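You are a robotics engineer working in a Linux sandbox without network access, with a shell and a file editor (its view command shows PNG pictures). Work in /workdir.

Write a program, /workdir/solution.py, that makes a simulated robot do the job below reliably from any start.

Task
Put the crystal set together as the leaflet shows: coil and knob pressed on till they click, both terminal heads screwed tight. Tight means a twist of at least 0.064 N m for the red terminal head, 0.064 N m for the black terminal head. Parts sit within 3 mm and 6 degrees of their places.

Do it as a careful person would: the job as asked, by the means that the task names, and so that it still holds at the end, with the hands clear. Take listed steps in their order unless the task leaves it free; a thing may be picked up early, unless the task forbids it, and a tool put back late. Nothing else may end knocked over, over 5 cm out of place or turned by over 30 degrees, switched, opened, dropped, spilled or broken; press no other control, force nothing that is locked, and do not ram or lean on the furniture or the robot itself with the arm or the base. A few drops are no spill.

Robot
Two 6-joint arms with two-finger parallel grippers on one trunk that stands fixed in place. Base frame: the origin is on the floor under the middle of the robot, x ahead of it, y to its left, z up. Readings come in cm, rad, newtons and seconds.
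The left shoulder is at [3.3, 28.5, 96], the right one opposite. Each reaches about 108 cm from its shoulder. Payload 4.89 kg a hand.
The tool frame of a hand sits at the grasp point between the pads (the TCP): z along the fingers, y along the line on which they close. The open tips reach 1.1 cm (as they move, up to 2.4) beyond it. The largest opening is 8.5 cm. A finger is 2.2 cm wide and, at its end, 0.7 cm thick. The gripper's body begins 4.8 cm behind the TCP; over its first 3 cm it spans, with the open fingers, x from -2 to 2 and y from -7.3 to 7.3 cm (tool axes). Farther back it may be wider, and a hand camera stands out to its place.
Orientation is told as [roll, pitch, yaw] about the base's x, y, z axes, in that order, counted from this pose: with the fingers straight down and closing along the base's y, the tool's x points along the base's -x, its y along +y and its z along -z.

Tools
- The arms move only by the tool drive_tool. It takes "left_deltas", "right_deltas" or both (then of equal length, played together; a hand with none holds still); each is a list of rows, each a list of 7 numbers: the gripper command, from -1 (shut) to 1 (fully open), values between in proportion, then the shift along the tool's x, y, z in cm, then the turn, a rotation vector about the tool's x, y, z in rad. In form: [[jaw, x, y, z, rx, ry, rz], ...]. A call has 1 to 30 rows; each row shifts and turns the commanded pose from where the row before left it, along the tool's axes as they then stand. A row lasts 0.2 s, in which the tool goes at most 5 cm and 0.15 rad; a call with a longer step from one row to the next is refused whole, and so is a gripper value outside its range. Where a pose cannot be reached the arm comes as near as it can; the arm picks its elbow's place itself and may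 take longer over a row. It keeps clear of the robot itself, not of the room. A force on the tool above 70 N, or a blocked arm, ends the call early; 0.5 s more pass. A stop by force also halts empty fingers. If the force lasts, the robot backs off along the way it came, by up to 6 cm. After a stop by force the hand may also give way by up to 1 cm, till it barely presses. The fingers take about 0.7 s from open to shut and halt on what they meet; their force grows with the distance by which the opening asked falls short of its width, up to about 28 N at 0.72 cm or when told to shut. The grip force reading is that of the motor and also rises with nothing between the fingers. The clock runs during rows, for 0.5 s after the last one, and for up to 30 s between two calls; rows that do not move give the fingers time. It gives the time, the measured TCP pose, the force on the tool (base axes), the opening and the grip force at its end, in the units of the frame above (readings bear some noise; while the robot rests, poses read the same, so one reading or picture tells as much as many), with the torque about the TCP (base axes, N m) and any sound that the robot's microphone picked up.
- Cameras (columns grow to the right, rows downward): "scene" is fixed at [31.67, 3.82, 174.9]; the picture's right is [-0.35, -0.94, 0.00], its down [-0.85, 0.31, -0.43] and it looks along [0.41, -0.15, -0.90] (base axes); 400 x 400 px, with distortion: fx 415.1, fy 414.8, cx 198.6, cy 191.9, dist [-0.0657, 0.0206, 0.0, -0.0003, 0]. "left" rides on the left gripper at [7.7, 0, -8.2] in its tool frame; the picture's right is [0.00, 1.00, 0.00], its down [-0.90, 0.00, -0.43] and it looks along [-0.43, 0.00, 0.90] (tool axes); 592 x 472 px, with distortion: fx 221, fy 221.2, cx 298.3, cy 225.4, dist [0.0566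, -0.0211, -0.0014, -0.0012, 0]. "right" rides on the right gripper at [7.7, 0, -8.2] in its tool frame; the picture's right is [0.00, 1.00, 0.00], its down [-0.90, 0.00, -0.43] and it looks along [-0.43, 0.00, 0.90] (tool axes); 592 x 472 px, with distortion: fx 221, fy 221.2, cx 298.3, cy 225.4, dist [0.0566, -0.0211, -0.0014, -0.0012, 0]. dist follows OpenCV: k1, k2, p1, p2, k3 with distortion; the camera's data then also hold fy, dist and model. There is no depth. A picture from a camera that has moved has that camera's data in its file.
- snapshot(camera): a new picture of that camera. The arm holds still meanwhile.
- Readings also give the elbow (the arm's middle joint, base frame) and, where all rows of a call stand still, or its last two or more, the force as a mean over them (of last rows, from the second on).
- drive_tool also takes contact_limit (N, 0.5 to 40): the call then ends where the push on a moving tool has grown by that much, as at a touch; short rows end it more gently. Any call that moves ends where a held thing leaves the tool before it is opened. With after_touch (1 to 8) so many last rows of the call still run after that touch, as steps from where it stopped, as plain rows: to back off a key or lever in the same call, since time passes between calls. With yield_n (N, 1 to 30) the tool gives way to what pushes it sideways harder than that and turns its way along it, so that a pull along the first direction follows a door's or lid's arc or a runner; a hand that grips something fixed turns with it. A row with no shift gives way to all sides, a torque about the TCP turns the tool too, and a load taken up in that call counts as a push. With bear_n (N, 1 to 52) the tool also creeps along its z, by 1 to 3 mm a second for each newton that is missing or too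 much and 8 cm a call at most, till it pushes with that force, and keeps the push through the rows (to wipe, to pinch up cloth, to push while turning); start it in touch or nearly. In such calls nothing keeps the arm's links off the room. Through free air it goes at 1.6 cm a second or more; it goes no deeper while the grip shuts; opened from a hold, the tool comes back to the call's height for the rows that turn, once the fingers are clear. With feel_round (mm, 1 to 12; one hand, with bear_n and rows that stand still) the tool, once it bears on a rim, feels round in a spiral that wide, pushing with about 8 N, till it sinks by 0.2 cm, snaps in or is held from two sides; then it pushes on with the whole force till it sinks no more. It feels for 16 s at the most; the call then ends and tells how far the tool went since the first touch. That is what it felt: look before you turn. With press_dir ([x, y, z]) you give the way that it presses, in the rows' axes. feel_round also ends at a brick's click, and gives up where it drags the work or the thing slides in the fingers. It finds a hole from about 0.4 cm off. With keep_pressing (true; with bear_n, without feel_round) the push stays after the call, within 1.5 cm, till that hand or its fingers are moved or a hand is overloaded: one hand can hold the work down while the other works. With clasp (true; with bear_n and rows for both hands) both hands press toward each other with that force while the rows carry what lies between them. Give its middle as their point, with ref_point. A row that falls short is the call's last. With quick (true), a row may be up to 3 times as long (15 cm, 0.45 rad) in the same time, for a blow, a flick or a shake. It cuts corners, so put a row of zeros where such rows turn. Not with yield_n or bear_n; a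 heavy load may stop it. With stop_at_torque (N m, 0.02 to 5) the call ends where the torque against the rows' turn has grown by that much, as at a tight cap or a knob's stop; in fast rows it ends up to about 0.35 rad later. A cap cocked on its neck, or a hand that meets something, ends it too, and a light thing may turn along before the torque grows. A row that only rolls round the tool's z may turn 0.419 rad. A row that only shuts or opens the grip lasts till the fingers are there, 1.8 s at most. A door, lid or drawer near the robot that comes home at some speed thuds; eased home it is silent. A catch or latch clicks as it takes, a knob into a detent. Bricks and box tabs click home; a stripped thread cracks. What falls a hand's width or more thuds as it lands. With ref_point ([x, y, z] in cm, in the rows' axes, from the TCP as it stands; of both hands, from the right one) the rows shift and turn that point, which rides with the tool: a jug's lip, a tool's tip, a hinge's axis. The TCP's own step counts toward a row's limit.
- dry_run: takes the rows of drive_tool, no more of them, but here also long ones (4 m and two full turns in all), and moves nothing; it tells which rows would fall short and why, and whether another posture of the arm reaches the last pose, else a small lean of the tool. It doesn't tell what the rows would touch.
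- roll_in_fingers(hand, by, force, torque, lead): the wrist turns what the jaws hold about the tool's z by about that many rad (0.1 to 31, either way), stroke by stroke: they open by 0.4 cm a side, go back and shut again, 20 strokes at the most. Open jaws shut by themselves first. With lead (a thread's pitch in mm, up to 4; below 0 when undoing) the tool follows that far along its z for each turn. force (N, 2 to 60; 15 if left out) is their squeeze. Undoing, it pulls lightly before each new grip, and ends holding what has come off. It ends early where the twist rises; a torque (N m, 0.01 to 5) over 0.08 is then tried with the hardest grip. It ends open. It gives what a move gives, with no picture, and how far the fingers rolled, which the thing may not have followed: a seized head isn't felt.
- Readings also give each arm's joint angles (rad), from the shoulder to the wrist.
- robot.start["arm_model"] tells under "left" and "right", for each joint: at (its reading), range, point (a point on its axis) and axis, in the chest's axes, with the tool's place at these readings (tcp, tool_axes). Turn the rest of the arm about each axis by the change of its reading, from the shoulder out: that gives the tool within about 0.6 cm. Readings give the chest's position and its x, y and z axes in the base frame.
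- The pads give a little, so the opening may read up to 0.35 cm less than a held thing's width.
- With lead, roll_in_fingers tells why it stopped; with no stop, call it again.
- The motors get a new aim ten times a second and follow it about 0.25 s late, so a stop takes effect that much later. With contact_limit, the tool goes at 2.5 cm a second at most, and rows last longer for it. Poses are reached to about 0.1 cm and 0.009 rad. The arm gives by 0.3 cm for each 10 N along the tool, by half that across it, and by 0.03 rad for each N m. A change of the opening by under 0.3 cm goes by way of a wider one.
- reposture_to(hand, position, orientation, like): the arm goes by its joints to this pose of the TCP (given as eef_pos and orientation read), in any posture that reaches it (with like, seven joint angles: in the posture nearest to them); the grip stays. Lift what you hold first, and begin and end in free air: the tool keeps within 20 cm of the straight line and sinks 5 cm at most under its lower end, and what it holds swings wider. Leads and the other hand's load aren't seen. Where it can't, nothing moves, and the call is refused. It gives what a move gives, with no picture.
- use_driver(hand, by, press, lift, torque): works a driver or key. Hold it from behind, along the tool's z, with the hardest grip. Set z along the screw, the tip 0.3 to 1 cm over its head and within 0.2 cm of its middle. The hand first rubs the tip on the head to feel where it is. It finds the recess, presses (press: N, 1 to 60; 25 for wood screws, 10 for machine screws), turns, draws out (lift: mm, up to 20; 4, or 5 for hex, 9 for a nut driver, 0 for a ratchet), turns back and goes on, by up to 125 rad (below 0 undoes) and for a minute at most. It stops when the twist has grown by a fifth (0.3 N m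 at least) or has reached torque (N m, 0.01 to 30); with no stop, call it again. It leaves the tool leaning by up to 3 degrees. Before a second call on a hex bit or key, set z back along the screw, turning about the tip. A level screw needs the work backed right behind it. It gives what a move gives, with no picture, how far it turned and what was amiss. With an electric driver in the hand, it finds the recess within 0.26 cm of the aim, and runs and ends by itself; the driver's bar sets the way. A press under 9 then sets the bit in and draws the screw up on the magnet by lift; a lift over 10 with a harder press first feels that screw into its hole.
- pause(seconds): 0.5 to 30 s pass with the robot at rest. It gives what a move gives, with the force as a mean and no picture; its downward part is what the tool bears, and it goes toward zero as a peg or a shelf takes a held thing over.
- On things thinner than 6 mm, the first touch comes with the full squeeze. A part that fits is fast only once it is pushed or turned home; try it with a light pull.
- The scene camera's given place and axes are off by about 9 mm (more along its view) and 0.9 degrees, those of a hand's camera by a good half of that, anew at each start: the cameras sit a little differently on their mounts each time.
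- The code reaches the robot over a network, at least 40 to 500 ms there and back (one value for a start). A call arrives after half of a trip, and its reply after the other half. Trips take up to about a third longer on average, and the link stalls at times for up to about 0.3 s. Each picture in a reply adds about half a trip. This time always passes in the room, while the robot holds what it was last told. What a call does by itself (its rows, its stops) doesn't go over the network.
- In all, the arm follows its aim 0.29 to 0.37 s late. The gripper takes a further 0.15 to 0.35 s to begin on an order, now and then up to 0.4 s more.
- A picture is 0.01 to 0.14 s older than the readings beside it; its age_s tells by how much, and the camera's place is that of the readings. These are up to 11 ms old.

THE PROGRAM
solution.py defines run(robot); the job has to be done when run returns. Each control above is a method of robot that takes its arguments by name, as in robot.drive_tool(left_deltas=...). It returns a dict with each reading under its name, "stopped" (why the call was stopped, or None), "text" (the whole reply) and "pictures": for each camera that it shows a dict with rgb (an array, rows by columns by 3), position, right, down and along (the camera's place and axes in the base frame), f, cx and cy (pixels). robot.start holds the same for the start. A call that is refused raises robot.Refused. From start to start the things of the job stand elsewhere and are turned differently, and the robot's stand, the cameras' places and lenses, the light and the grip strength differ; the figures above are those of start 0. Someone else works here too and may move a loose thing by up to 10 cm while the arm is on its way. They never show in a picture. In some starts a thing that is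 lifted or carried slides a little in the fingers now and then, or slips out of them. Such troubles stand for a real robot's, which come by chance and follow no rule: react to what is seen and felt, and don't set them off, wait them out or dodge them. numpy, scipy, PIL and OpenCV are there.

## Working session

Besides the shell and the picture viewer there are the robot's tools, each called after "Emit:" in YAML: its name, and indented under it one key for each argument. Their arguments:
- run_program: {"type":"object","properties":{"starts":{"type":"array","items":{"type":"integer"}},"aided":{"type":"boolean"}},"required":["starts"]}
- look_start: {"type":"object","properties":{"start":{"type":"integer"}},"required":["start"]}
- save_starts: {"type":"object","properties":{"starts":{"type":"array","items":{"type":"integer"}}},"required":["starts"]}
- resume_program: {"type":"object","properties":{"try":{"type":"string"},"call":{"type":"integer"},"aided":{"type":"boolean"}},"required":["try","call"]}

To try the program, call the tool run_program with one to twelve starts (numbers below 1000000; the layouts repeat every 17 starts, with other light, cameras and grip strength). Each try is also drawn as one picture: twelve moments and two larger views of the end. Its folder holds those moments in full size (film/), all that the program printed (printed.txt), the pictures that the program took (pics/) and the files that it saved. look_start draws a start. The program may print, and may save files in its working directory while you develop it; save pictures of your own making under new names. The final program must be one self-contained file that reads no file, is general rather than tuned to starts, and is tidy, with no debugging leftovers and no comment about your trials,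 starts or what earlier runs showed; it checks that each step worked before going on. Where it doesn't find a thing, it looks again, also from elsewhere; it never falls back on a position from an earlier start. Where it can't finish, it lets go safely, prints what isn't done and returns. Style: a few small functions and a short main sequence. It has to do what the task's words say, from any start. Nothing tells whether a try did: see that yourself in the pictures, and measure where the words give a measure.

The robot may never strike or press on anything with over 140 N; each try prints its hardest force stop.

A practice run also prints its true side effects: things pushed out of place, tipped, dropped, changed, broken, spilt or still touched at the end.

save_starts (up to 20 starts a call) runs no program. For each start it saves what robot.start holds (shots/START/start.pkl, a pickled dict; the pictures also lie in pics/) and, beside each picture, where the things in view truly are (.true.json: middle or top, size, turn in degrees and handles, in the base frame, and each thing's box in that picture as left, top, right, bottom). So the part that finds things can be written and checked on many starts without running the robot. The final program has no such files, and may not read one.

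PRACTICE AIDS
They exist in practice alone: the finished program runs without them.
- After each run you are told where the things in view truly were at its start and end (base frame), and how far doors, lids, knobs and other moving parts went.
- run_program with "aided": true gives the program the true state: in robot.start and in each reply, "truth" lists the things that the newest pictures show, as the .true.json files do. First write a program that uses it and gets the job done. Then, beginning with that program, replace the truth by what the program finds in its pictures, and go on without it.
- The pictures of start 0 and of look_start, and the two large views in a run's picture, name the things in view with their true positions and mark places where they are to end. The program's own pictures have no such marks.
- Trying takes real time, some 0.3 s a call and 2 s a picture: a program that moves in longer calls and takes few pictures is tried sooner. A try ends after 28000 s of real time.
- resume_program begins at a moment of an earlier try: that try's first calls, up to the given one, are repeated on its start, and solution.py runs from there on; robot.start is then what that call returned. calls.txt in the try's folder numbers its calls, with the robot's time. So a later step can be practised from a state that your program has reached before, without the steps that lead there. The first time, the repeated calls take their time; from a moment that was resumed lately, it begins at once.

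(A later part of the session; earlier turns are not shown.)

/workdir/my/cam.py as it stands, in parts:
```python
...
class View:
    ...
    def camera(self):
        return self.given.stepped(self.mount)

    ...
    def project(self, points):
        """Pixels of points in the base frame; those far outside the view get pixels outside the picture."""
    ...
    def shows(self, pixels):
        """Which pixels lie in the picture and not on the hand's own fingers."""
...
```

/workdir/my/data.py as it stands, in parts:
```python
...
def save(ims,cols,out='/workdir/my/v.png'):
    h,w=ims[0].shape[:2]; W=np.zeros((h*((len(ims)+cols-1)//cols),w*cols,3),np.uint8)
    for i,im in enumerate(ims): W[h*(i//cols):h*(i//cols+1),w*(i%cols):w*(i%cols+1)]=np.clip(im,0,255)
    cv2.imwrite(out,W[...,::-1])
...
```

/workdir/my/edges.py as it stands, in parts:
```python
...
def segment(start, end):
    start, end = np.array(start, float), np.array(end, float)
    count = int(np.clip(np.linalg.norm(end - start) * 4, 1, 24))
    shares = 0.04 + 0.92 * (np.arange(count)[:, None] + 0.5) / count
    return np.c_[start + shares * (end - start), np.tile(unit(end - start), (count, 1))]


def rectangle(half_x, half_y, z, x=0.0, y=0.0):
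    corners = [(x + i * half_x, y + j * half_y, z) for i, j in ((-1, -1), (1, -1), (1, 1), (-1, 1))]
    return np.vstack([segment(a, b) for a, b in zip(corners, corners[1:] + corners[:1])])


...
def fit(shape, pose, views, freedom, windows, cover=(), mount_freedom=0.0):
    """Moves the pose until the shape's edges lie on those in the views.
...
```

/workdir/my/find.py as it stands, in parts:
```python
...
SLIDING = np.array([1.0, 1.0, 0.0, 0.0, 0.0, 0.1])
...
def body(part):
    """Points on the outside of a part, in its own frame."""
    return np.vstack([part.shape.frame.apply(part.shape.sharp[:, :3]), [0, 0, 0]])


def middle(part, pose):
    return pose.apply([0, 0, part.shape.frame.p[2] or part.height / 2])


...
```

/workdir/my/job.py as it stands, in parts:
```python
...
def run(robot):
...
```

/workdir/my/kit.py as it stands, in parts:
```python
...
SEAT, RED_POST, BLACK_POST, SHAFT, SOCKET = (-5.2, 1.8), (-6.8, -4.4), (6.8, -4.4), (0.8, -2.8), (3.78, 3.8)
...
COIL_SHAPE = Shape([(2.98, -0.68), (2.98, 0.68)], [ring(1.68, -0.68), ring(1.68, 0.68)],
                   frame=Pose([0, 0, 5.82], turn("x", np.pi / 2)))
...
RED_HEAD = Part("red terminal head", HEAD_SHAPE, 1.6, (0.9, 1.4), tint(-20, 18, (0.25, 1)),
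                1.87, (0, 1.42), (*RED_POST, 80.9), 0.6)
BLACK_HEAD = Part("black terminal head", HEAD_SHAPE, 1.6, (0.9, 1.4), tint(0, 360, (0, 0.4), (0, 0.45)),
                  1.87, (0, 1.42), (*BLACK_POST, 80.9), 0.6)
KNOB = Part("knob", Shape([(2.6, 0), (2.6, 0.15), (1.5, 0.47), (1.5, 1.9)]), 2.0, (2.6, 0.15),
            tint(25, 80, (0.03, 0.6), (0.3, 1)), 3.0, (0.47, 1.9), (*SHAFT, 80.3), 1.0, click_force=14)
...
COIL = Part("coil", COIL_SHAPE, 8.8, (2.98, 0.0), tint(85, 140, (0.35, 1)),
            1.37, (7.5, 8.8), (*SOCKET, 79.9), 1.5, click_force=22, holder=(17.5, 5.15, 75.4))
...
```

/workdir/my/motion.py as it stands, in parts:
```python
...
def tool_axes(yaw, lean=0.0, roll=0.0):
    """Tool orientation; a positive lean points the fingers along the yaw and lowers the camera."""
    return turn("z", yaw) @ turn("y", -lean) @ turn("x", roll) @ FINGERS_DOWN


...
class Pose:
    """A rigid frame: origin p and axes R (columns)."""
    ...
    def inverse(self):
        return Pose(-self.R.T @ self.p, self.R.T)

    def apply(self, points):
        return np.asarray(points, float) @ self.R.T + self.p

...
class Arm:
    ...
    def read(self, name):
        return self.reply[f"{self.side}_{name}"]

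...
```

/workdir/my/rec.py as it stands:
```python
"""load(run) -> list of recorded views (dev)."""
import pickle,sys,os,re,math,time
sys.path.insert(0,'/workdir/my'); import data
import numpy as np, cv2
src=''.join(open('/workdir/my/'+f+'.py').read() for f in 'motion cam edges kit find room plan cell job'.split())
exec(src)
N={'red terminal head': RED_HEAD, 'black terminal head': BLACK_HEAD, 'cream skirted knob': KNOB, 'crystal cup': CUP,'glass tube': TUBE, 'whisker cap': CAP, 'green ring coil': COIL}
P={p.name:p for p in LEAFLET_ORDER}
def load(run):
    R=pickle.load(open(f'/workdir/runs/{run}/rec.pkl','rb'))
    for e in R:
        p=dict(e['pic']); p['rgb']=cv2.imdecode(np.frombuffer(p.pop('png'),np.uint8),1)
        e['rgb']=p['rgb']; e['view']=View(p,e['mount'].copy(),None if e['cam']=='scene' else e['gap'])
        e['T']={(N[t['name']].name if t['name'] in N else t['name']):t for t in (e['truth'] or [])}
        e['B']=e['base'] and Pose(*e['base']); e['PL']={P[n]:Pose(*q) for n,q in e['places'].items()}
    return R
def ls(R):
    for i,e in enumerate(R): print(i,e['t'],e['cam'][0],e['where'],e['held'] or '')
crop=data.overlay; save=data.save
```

```bash
cd /workdir; for r in 53 60 62 52 64; do echo == $r; t=$(grep -m1 "TROUBLE" runs/018_start$r/log.txt | awk '{print int($1)}'); my/lg 018_start$r $((t-4)) $((t+1)) | grep -v "in advance\|standing" | cut -c1-200; done; echo == 61;  t=$(grep -m1 "TROUBLE" runs/018_start61/log.txt | awk '{print int($1)}'); my/lg 018_start61 $((t-12)) $((t+1)) | cut -c1-400; echo == 63; for t in $(grep "TROUBLE in pick" runs/018_start63/log.txt | awk '{print int($1)}'); do my/lg 018_start63 $((t-12)) $((t+1)) | grep "examine red\|>> plan\| pick " | cut -c1-220; done
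```

```text
== 53
 210.0 #94 r travel<look<examine 9  [93.18 -5.74 86.31] [-0.00 -0.30 1.21] F [0.2 0.8 0.1] T [0.01 0.01 0.01] gap 3.12 0.0
 210.0 #95 snap 20 snapshot<look<examine 
 210.0 >> colour_share 0.94
 210.0 >> examine black head mid [93.30 -5.02 75.90] foot z 75.10 tilt 0 yaw -45 TRUE [93.4, -5.0, 75.9] yaw 59.0 tilt 0 z [75.1, 76.7] home [60.26 -6.71 81.70]
 210.0 >> plan black head right cost 4.80 grip 2.70 w 1.87 [0.00 0.20 0.00] [0.06 0.00 2.79] goal [60.26 -6.71 80.90] tilt 0.0
 212.8 #96 r travel<pick 6  [93.39 -4.95 80.98] [0.00 -0.20 0.80] F [-0.7 0.3 0.6] T [0.00 0.00 -0.01] gap 3.12 0.0
 212.8 #97 snap 21 snapshot<pick 
 212.8 >> colour_share 0.00
 212.8 !! TROUBLE in pick the black head has been moved
== 60
 218.7 #95 r travel<look<examine 9  [93.26 -6.31 86.14] [0.00 -0.15 0.59] F [0.0 1.1 0.2] T [0.00 -0.03 0.03] gap 3.12 0.0
 218.7 #96 snap 20 snapshot<look<examine 
 218.7 >> colour_share 1.00
 218.7 >> examine black head mid [95.23 -5.56 75.90] foot z 75.10 tilt 0 yaw -47 TRUE [95.3, -5.5, 75.9] yaw 82.0 tilt 0 z [75.1, 76.7] home [87.43 3.92 81.70]
 218.7 >> plan black head right cost 5.04 grip 2.98 w 1.87 [0.00 0.40 0.00] [-0.44 0.00 2.86] goal [87.43 3.92 80.90] tilt 0.0
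 221.3 #97 r travel<pick 5  [94.97 -5.88 81.06] [-0.01 -0.40 0.76] F [-1.2 -0.2 -0.4] T [0.00 0.01 0.01] gap 3.12 0.2
 221.3 #98 snap 21 snapshot<pick 
 221.3 >> colour_share 0.00
 221.3 !! TROUBLE in pick the black head has been moved
== 62
 451.2 #179 r travel<pick 9  [98.80 -12.99 81.55] [-0.00 -0.40 0.79] F [0.1 -0.2 -0.3] T [-0.01 0.02 0.00] gap 4.15 0.1
 451.2 #180 snap 33 snapshot<pick 
 451.2 >> colour_share 0.37
 451.2 >> support 0.00
 451.2 !! TROUBLE in pick the knob has been moved
== 52
 407.3 #165 l travel<look<examine 13  [83.38 4.31 85.83] [0.01 0.00 0.32] F [-0.1 0.2 0.0] T [0.04 -0.01 0.00] gap 3.12 0.1
 407.3 #166 snap 23 snapshot<look<examine 
 407.3 >> colour_share 1.00
 407.3 >> examine black head mid [81.23 3.40 75.90] foot z 75.10 tilt 0 yaw -45 TRUE [81.2, 3.5, 75.9] yaw 62.0 tilt 0 z [75.1, 76.7] home [86.98 23.38 81.70]
 407.3 >> plan black head left cost 3.54 grip 2.46 w 1.87 [0.00 0.00 0.00] [0.00 0.00 2.62] goal [86.98 23.38 80.90] tilt 0.0
 409.9 #167 l travel<pick 3  [81.26 3.46 80.91] [0.01 0.00 0.26] F [-0.2 0.3 -0.3] T [0.01 0.01 -0.03] gap 3.12 0.1
 409.9 #168 snap 24 snapshot<pick 
 409.9 >> colour_share 0.00
 409.9 !! TROUBLE in pick the black head has been moved
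== 64
  71.8 #24 r travel<look<examine 13  [84.17 -2.38 85.95] [0.00 -0.45 1.29] F [-0.8 0.1 -0.5] T [0.00 0.02 0.01] gap 8.54 0.0
  71.8 #25 snap 11 snapshot<look<examine 
  71.8 >> colour_share 1.00
  71.8 >> examine red head mid [84.80 -0.08 75.90] foot z 75.10 tilt 0 yaw -45 TRUE [84.8, -0.1, 75.9] yaw -114.0 tilt 0 z [75.1, 76.7] home [82.20 8.77 81.70]
  71.8 >> plan red head right cost 4.08 grip 2.70 w 1.87 [0.00 0.20 0.00] [0.06 0.00 2.79] goal [82.20 8.77 80.90] tilt 0.0
  75.3 #26 r travel<pick 9  [84.88 0.07 81.19] [0.00 -0.20 0.52] F [0.3 -0.4 -0.4] T [0.01 -0.01 -0.01] gap 3.0 0.0
  75.3 #27 snap 12 snapshot<pick 
  75.3 >> colour_share 0.00
  75.3 !! TROUBLE in pick the red head has been moved
== 61
 402.2 #169 r travel<look<examine 14  [32.74 -43.68 84.96] [-0.00 0.00 -0.70] F [-0.4 -0.5 -0.4] T [-0.02 0.00 0.01] gap 3.08 0.1
 402.2 #170 snap 28 snapshot<look<examine 
 406.4 #171 r travel<look<examine 13  [32.57 -40.67 84.96] [0.01 0.00 0.79] F [-0.2 -0.8 -0.2] T [0.02 0.00 0.01] gap 3.08 0.1
 406.4 #172 snap 29 snapshot<look<examine 
 406.4 >> standing_pose 0.36 knob mid [30.65 -42.31 75.00] foot z 74.00 tilt 0 yaw -90
 411.3 #173 r travel<look<examine 13  [31.91 -43.35 86.07] [-0.00 -0.31 2.19] F [0.2 -0.1 0.8] T [0.00 0.01 0.01] gap 3.08 0.0
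 411.3 #174 snap 30 snapshot<look<examine 
 414.7 #175 r travel<look<examine 18  [30.09 -42.92 85.88] [0.00 -0.37 1.16] F [0.3 -0.4 0.2] T [-0.01 0.01 0.01] gap 3.08 0.1 right hand out of reach, approached as far as the arm can: row 9 (row 9: the arm would meet the robot's body; short by 0.3 cm and 0.122 rad)
 414.7 !! TROUBLE in examine the arm was held up on its way
 414.7 !! TROUBLE in advance the arm was held up on its way
== 63
 151.8 #52 r pick 3 cl8.0 [61.49 -1.03 78.51] [0.01 0.88 1.84] F [1.2 0.7 0.4] T [-0.01 0.04 -0.04] gap 3.09 0.1
 153.3 #53 r pick 3 cl8.0 [61.52 -1.02 78.08] [-0.02 0.87 1.82] F [0.0 -0.2 0.3] T [0.00 -0.01 0.04] gap 3.09 0.1 STOP row 3 touch
 153.3 !! TROUBLE in pick something is in the way of the red head
 265.5 #87 r pick 3 cl8.0 [61.61 -1.21 78.66] [0.01 0.88 1.83] F [0.2 0.4 1.0] T [0.03 0.02 0.00] gap 3.06 0.0
 267.3 #88 r pick 4 cl8.0 [61.55 -1.10 77.96] [0.00 0.87 1.83] F [0.3 -0.2 0.4] T [0.04 -0.01 0.00] gap 3.06 0.1 STOP row 4 touch
 267.3 !! TROUBLE in pick something is in the way of the red head
 376.9 #122 r pick 3 cl8.0 [61.73 -1.13 78.56] [-0.00 0.87 1.81] F [0.5 0.8 -0.2] T [-0.04 0.01 -0.01] gap 3.06 0.0
 378.8 #123 r pick 3 cl8.0 [61.68 -1.00 77.84] [-0.02 0.87 1.79] F [-0.3 0.3 0.4] T [-0.01 0.01 -0.01] gap 3.06 0.1 STOP row 3 touch
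 378.8 !! TROUBLE in pick something is in the way of the red head
```

```bash
cd /workdir; python3 - <<'EOF'
exec(open('/workdir/my/rec.py').read())
ims=[]
for run,i,part in(('018_start53',21,BLACK_HEAD),('018_start60',21,BLACK_HEAD),('018_start62',33,KNOB),('018_start52',24,BLACK_HEAD),('018_start64',12,RED_HEAD)):
    R=load(run); e=R[i]; v=e['view']; q=e['PL'][part]
    print(run,e['T'].get(part.name,{}).get('centre'),middle(part,q).round(1),[ (p.name,middle(p,o).round(1)) for p,o in e['PL'].items() if p is COIL])
    ims.append(crop(v,q.apply(body(part)),middle(part,q),300,320))
save(ims,5)
EOF
my/lg 018_start63 100 154 | grep "examine red\|>> plan\|fallen\|lower\|SLIDE" | cut -c1-220
```

```text
018_start53 [93.4, -5.0, 75.9] [93.3 -5.  75.9] [('coil', array([89.1, -7.7, 81.2]))]
018_start60 [95.3, -5.5, 75.9] [95.2 -5.6 75.9] [('coil', array([ 91.7, -12.1,  81.2]))]
018_start62 [99.0, -12.6, 76.1] [ 99.1 -12.6  76.1] [('coil', array([ 94.1, -16.2,  81.2]))]
018_start52 [87.7, -0.2, 75.9] [81.2  3.4 75.9] [('coil', array([97.2, -0.3, 81.2]))]
018_start64 [86.1, 5.3, 75.9] [84.8 -0.1 75.9] [('coil', array([90.2, -0.4, 81.2]))]
 103.2 !! SLIDE red head [0.18 0.40 0.20 -0.00 -0.21 0.00] now [61.44 -2.80 79.71] TRUE [61.8, -2.7, 79.4] yaw -165.0 tilt 90 z [78.1, 80.7]
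 106.3 #34 r lower<set_down 4 cl8.0 [62.78 -4.23 77.92] [0.00 0.66 -1.30] F [0.0 -0.9 -0.4] T [0.02 0.00 0.01] gap 1.87 30.7
 107.8 #35 r lower<set_down 2  [62.79 -4.23 77.92] [0.00 0.66 -1.30] F [-0.2 1.1 0.6] T [0.01 0.04 0.01] gap 1.87 30.6
 109.5 #36 r lower<set_down 4 cl6.0 [62.73 -4.25 77.91] [0.01 0.66 -1.30] F [0.9 -0.8 0.5] T [0.01 0.02 0.00] gap 1.87 30.9 STOP row 4 touch
 109.5 >> lower red head off [0.03 -0.04 0.44]
 112.9 >> plan red head right cost 10.39 grip 5.87 w 1.87 [0.00 0.70 0.00] [-1.56 0.00 2.76] goal [59.05 0.21 75.10] tilt 0.0
 137.3 >> fallen_pose 0.51 red head mid [62.16 -2.99 76.01] foot z 76.01 tilt 90 yaw -165
 137.3 >> examine red head mid [62.16 -2.99 76.01] foot z 76.01 tilt 90 yaw -165 TRUE [62.2, -3.0, 76.1] yaw -165.0 tilt 90 z [74.7, 77.4] home [67.76 4.57 81.70]
 137.3 >> plan red head right cost 10.51 grip 5.87 w 1.87 [0.00 0.70 0.00] [-1.56 0.00 2.76] goal [59.05 0.21 75.10] tilt 0.0
```

View /workdir/my/v.png

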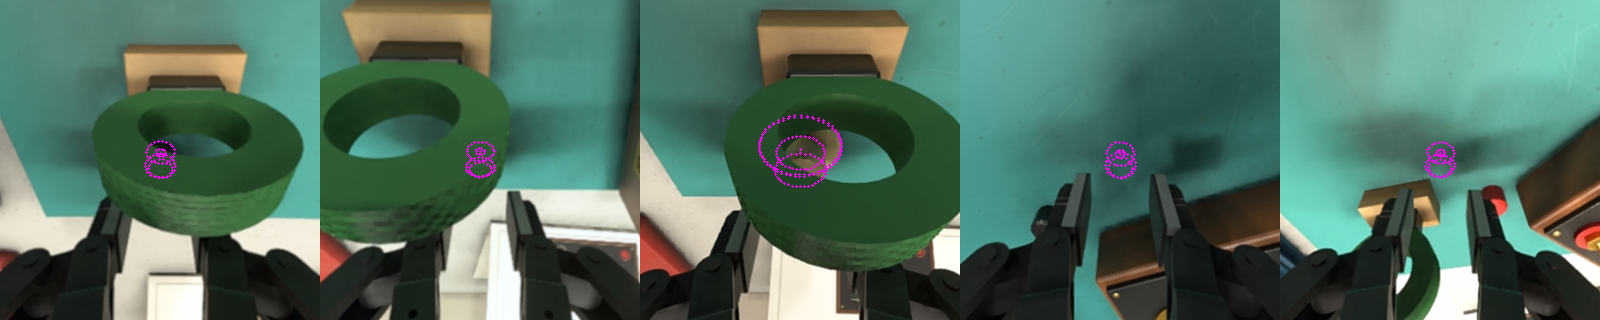

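```bash
cd /workdir; python3 - <<'EOF'
exec(open('/workdir/my/rec.py').read())
R=load('018_start63'); ims=[]
last=None
for i,e in enumerate(R):
    t=e['T'].get('crystal set'); h=e['T'].get('red terminal head')
    s=(t and (t['centre'],t['yaw']))
    if t and s!=last and e['t']<520: print(i,e['t'],s,h and h['centre']); last=s
    if e['where'].startswith('snapshot<pick') and 140<e['t']<160: ims.append(e['rgb']); E=e
base=E['B']; post=base.apply([*RED_POST,81.5]); print('post',post)
for p,o in (([61.52,-1.02,78.08],[-0.02,0.87,1.82]),([61.55,-1.10,77.96],[0.00,0.87,1.83]),([61.68,-1.00,77.84],[-0.02,0.87,1.79])):
    tool=Pose(p,tool_axes(o[2],-o[1],o[0])); print('post top in tool',tool.inverse().apply(post).round(1),'corner',tool.inverse().apply(base.apply([-9.5,-6.8,79.2])).round(1))
save(ims,1)
EOF
ls runs/018_start63/film
```

```text
0 6.5 ([75.7, 2.8, 78.3], -45.0) [62.6, -15.1, 74.8]
20 161.3 ([75.8, 2.9, 78.3], -45.0) [62.2, -3.0, 76.1]
35 274.1 ([75.9, 2.9, 78.3], -46.0) [62.2, -3.0, 76.1]
50 385.8 ([76.0, 3.0, 78.3], -46.0) [62.2, -3.0, 76.1]
post [67.76405494  4.57205713 81.5       ]
post top in tool [ 0.1 -7.5 -5. ] corner [-2.4 -4.1 -4.5]
post top in tool [ 0.2 -7.5 -5.3] corner [-2.3 -4.  -4.6]
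post top in tool [ 0.1 -7.3 -5.4] corner [-2.3 -3.8 -4.7]
00_0s.png
01_19s.png
02_90s.png
03_118s.png
04_157s.png
05_225s.png
06_338s.png
07_450s.png
08_579s.png
09_715s.png
10_937s.png
11_1149s.png
```

```bash
cd /workdir; my/lg 018_start55 1005 1030 | grep -v "snap \|support\|colour\|in advance" | cut -c1-330; my/lg 018_start55 1030 1530 | grep "TROUBLE in [ep]\|likeliest_pose \(whisk\|coil\)\|>> examine\|fallen\|standing\|lower whis" | cut -c1-200; echo; my/lg 018_start64 0 420 | grep "TROUBLE in [ep]\|likeliest_pose bl\|>> examine bl\|fallen\|standing.*black" | cut -c1-200
```

```text
1007.5 #380 r travel<look<examine 13  [64.62 11.85 88.07] [0.00 0.00 1.52] F [0.0 0.1 0.0] T [-0.03 -0.03 0.03] gap 2.53 0.0
1007.5 >> standing_pose 0.66 whisker cap mid [64.58 9.62 78.00] foot z 75.90 tilt 0 yaw -45
1007.5 >> examine whisker cap mid [64.58 9.62 78.00] foot z 75.90 tilt 0 yaw -45 TRUE [64.6, 9.6, 78.0] yaw -47.0 tilt 0 z [75.9, 80.1] home [82.92 -5.20 84.20]
1007.5 >> plan whisker cap right cost 2.65 grip 2.40 w 1.3 [0.00 0.00 0.00] [0.00 0.00 5.33] goal [82.92 -5.20 82.10] tilt 0.0
1011.6 #382 r travel<pick 9  [64.52 9.62 84.43] [0.00 0.00 0.53] F [-0.2 -0.2 0.0] T [-0.01 0.01 -0.01] gap 2.53 0.1
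1014.0 #384 r pick 3 cl8.0 [64.61 9.64 82.26] [0.00 0.00 0.53] F [0.8 0.8 -0.1] T [0.01 -0.03 0.01] gap 2.53 0.1
1015.8 #385 r pick 4 cl8.0 [64.62 9.65 81.23] [0.00 0.00 0.53] F [-0.2 -0.3 -0.5] T [-0.01 0.02 -0.03] gap 2.53 0.0
1017.4 #386 r set_gap<pick 1  [64.63 9.63 81.23] [0.00 0.00 0.53] F [0.1 -0.6 0.7] T [-0.05 -0.04 0.00] gap 1.42 24.9
1019.1 #387 r rise<pick 4  [64.59 9.68 84.43] [0.00 0.00 0.53] F [0.3 -0.2 -0.5] T [-0.03 0.00 0.02] gap 1.42 25.0
1019.1 >> pick whisker cap mid [64.60 9.66 78.00] foot z 75.90 tilt 0 yaw -45
1022.5 #388 r travel<carry<insert 10  [83.00 -5.14 90.56] [0.00 0.01 0.19] F [0.0 0.6 -0.5] T [0.00 -0.03 0.01] gap 0.0 19.9 STOP row 10 the held thing left the tool
1022.5 !! TROUBLE in insert the arm was held up on its way
1024.5 #389 r set_gap<let_go<put_on 1  [83.00 -5.14 90.57] [0.00 0.01 0.19] F [-0.5 0.2 0.0] T [-0.01 0.00 0.01] gap 1.2 0.1
1026.3 #390 r rise<let_go<put_on 4  [82.98 -5.16 93.79] [0.00 0.01 0.19] F [0.4 0.1 0.9] T [0.00 0.00 0.00] gap 1.2 0.0
1029.7 #391 r travel<look<survey 11  [79.25 -25.91 91.85] [0.00 -0.00 1.49] F [-0.8 -0.2 -0.6] T [-0.03 0.05 -0.03] gap 1.2 0.1
1058.7 >> likeliest_pose coil mid [89.12 -13.50 81.22] foot z 75.40 tilt 0 yaw -47 TRUE [90.2, -14.5, 79.8] yaw -45.0 tilt 0 z [75.4, 84.2]
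1058.7 >> likeliest_pose whisker cap mid [64.74 9.27 78.00] foot z 75.90 tilt 0 yaw -45 TRUE [71.6, -15.3, 76.6] yaw 4.0 tilt 57 z [73.7, 79.5]
1096.0 >> standing_pose 0.29 whisker cap mid [64.91 9.35 78.00] foot z 75.90 tilt 0 yaw -45
1111.9 >> fallen_pose 0.34 whisker cap mid [64.89 9.40 77.60] foot z 75.58 tilt 15 yaw 59
1111.9 >> standing_pose 0.26 whisker cap mid [64.87 9.33 78.00] foot z 75.90 tilt 0 yaw -45
1111.9 !! TROUBLE in examine the whisker cap is not where it was expected
1160.5 >> likeliest_pose coil mid [90.07 -14.49 81.22] foot z 75.40 tilt 0 yaw 135 TRUE [90.2, -14.5, 79.8] yaw -45.0 tilt 0 z [75.4, 84.2]
1160.5 >> likeliest_pose whisker cap mid [88.54 5.61 76.10] foot z 74.00 tilt 0 yaw -45 TRUE [71.6, -15.3, 76.6] yaw 4.0 tilt 57 z [73.7, 79.5]
1160.5 !! TROUBLE in plan no hand can take the whisker cap
1227.1 >> likeliest_pose coil mid [88.08 -14.67 81.22] foot z 75.40 tilt 0 yaw -46 TRUE [90.2, -14.5, 79.8] yaw -45.0 tilt 0 z [75.4, 84.2]
1227.1 >> likeliest_pose whisker cap mid [64.29 9.50 78.00] foot z 75.90 tilt 0 yaw -45 TRUE [71.6, -15.3, 76.6] yaw 4.0 tilt 57 z [73.7, 79.5]
1264.4 >> standing_pose 0.30 whisker cap mid [64.32 9.31 78.00] foot z 75.90 tilt 0 yaw -45
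1280.2 >> fallen_pose 0.34 whisker cap mid [64.91 9.38 77.28] foot z 75.29 tilt 19 yaw -57
1280.2 >> standing_pose 0.27 whisker cap mid [64.87 9.32 78.00] foot z 75.90 tilt 0 yaw -45
1280.2 !! TROUBLE in examine the whisker cap is not where it was expected
1329.8 >> likeliest_pose coil mid [89.06 -13.62 81.22] foot z 75.40 tilt 0 yaw -43 TRUE [90.2, -14.5, 79.8] yaw -45.0 tilt 0 z [75.4, 84.2]
1329.8 >> likeliest_pose whisker cap mid [71.25 -15.12 77.20] foot z 75.10 tilt 0 yaw -45 TRUE [71.6, -15.3, 76.6] yaw 4.0 tilt 57 z [73.7, 79.5]
1366.9 >> standing_pose 0.35 whisker cap mid [71.29 -14.88 77.20] foot z 75.10 tilt 0 yaw -45
1382.4 >> fallen_pose 0.62 whisker cap mid [71.51 -15.18 76.64] foot z 75.49 tilt 57 yaw -164
1382.4 >> standing_pose 0.27 whisker cap mid [71.29 -14.88 77.20] foot z 75.10 tilt 0 yaw -45
1382.4 >> examine whisker cap mid [71.51 -15.18 76.64] foot z 75.49 tilt 57 yaw -164 TRUE [71.6, -15.3, 76.6] yaw 4.0 tilt 57 z [73.7, 79.5] home [82.93 -5.20 84.20]
1426.5 >> lower whisker cap off [0.10 -0.04 0.11]
1437.2 >> standing_pose 0.68 whisker cap mid [82.94 -5.21 84.20] foot z 82.10 tilt 0 yaw -45
1437.2 >> examine whisker cap mid [82.94 -5.21 84.20] foot z 82.10 tilt 0 yaw -45 TRUE [83.0, -5.3, 84.2] yaw -102.0 tilt 0 z [82.1, 86.3] home [82.92 -5.21 84.20]
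1447.0 >> standing_pose 0.42 coil mid [89.42 -13.97 81.22] foot z 75.40 tilt 0 yaw -36
1465.5 >> fallen_pose 0.27 coil mid [89.03 -14.03 80.78] foot z 75.18 tilt 16 yaw -32
1465.5 >> standing_pose 0.34 coil mid [89.10 -13.56 81.22] foot z 75.40 tilt 0 yaw -45
1465.5 !! TROUBLE in examine the coil is not where it was expected
1515.3 >> likeliest_pose coil mid [90.06 -14.48 81.22] foot z 75.40 tilt 0 yaw 135 TRUE [90.2, -14.5, 79.8] yaw -45.0 tilt 0 z [75.4, 84.2]

  36.4 >> likeliest_pose black head mid [58.23 -1.10 74.80] foot z 74.00 tilt 0 yaw -45 TRUE [58.2, -1.1, 74.8] yaw -78.0 tilt 0 z [74.0, 75.6]
  75.3 !! TROUBLE in pick the red head has been moved
 104.4 >> likeliest_pose black head mid [37.61 12.66 74.80] foot z 74.00 tilt 0 yaw -45 TRUE [58.2, -1.1, 74.8] yaw -78.0 tilt 0 z [74.0, 75.6]
 304.0 >> standing_pose 0.10 black head mid [37.07 12.52 74.80] foot z 74.00 tilt 0 yaw -45
 318.8 >> fallen_pose 0.13 black head mid [37.42 12.26 74.91] foot z 74.91 tilt 90 yaw 148
 318.8 >> standing_pose 0.12 black head mid [37.40 12.40 74.80] foot z 74.00 tilt 0 yaw -45
 318.8 !! TROUBLE in examine the black head is not where it was expected
 360.4 >> likeliest_pose black head mid [58.22 -1.14 74.80] foot z 74.00 tilt 0 yaw -45 TRUE [58.2, -1.1, 74.8] yaw -78.0 tilt 0 z [74.0, 75.6]
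 396.4 >> standing_pose 0.79 black head mid [58.16 -1.12 74.80] foot z 74.00 tilt 0 yaw -45
 396.4 >> examine black head mid [58.16 -1.12 74.80] foot z 74.00 tilt 0 yaw -45 TRUE [58.2, -1.1, 74.8] yaw -78.0 tilt 0 z [74.0, 75.6] home [83.60 22.28 81.70]
```

```bash
cd /workdir
python3 - <<'EOF'
exec(open('/workdir/my/rec.py').read())
ims=[]
def box(hx,hy,z0,z1): return np.vstack([rectangle(hx,hy,z0),rectangle(hx,hy,z1)]+[segment((i*hx,j*hy,z0),(i*hx,j*hy,z1)) for i in(-1,1) for j in(-1,1)])[:,:3]
for run in('018_start58','018_start51'):
    R=load(run); k=0
    for i,e in enumerate(R):
        q=e['PL'].get(COIL)
        if q is None or 'examine' not in e['where']: continue
        v=e['view']; u=v.project(middle(COIL,q)); d=np.linalg.norm(v.camera.p-q.p)
        if v.shows(u) and d<27 and abs(u[0]-298)<60 and e['t']>(790 if run[-2:]=='58' else 565) and k<4:
            q=fit(COIL_SHAPE,q,[v],SLIDING/4,(4,3,2,1.5)); k+=1
            ims.append(crop(v,q.apply(box(1.6,.8,1.5,2.9)),q.apply([0,0,4]),110,400))
save(ims,4)
EOF
```

```text
(no output)
```

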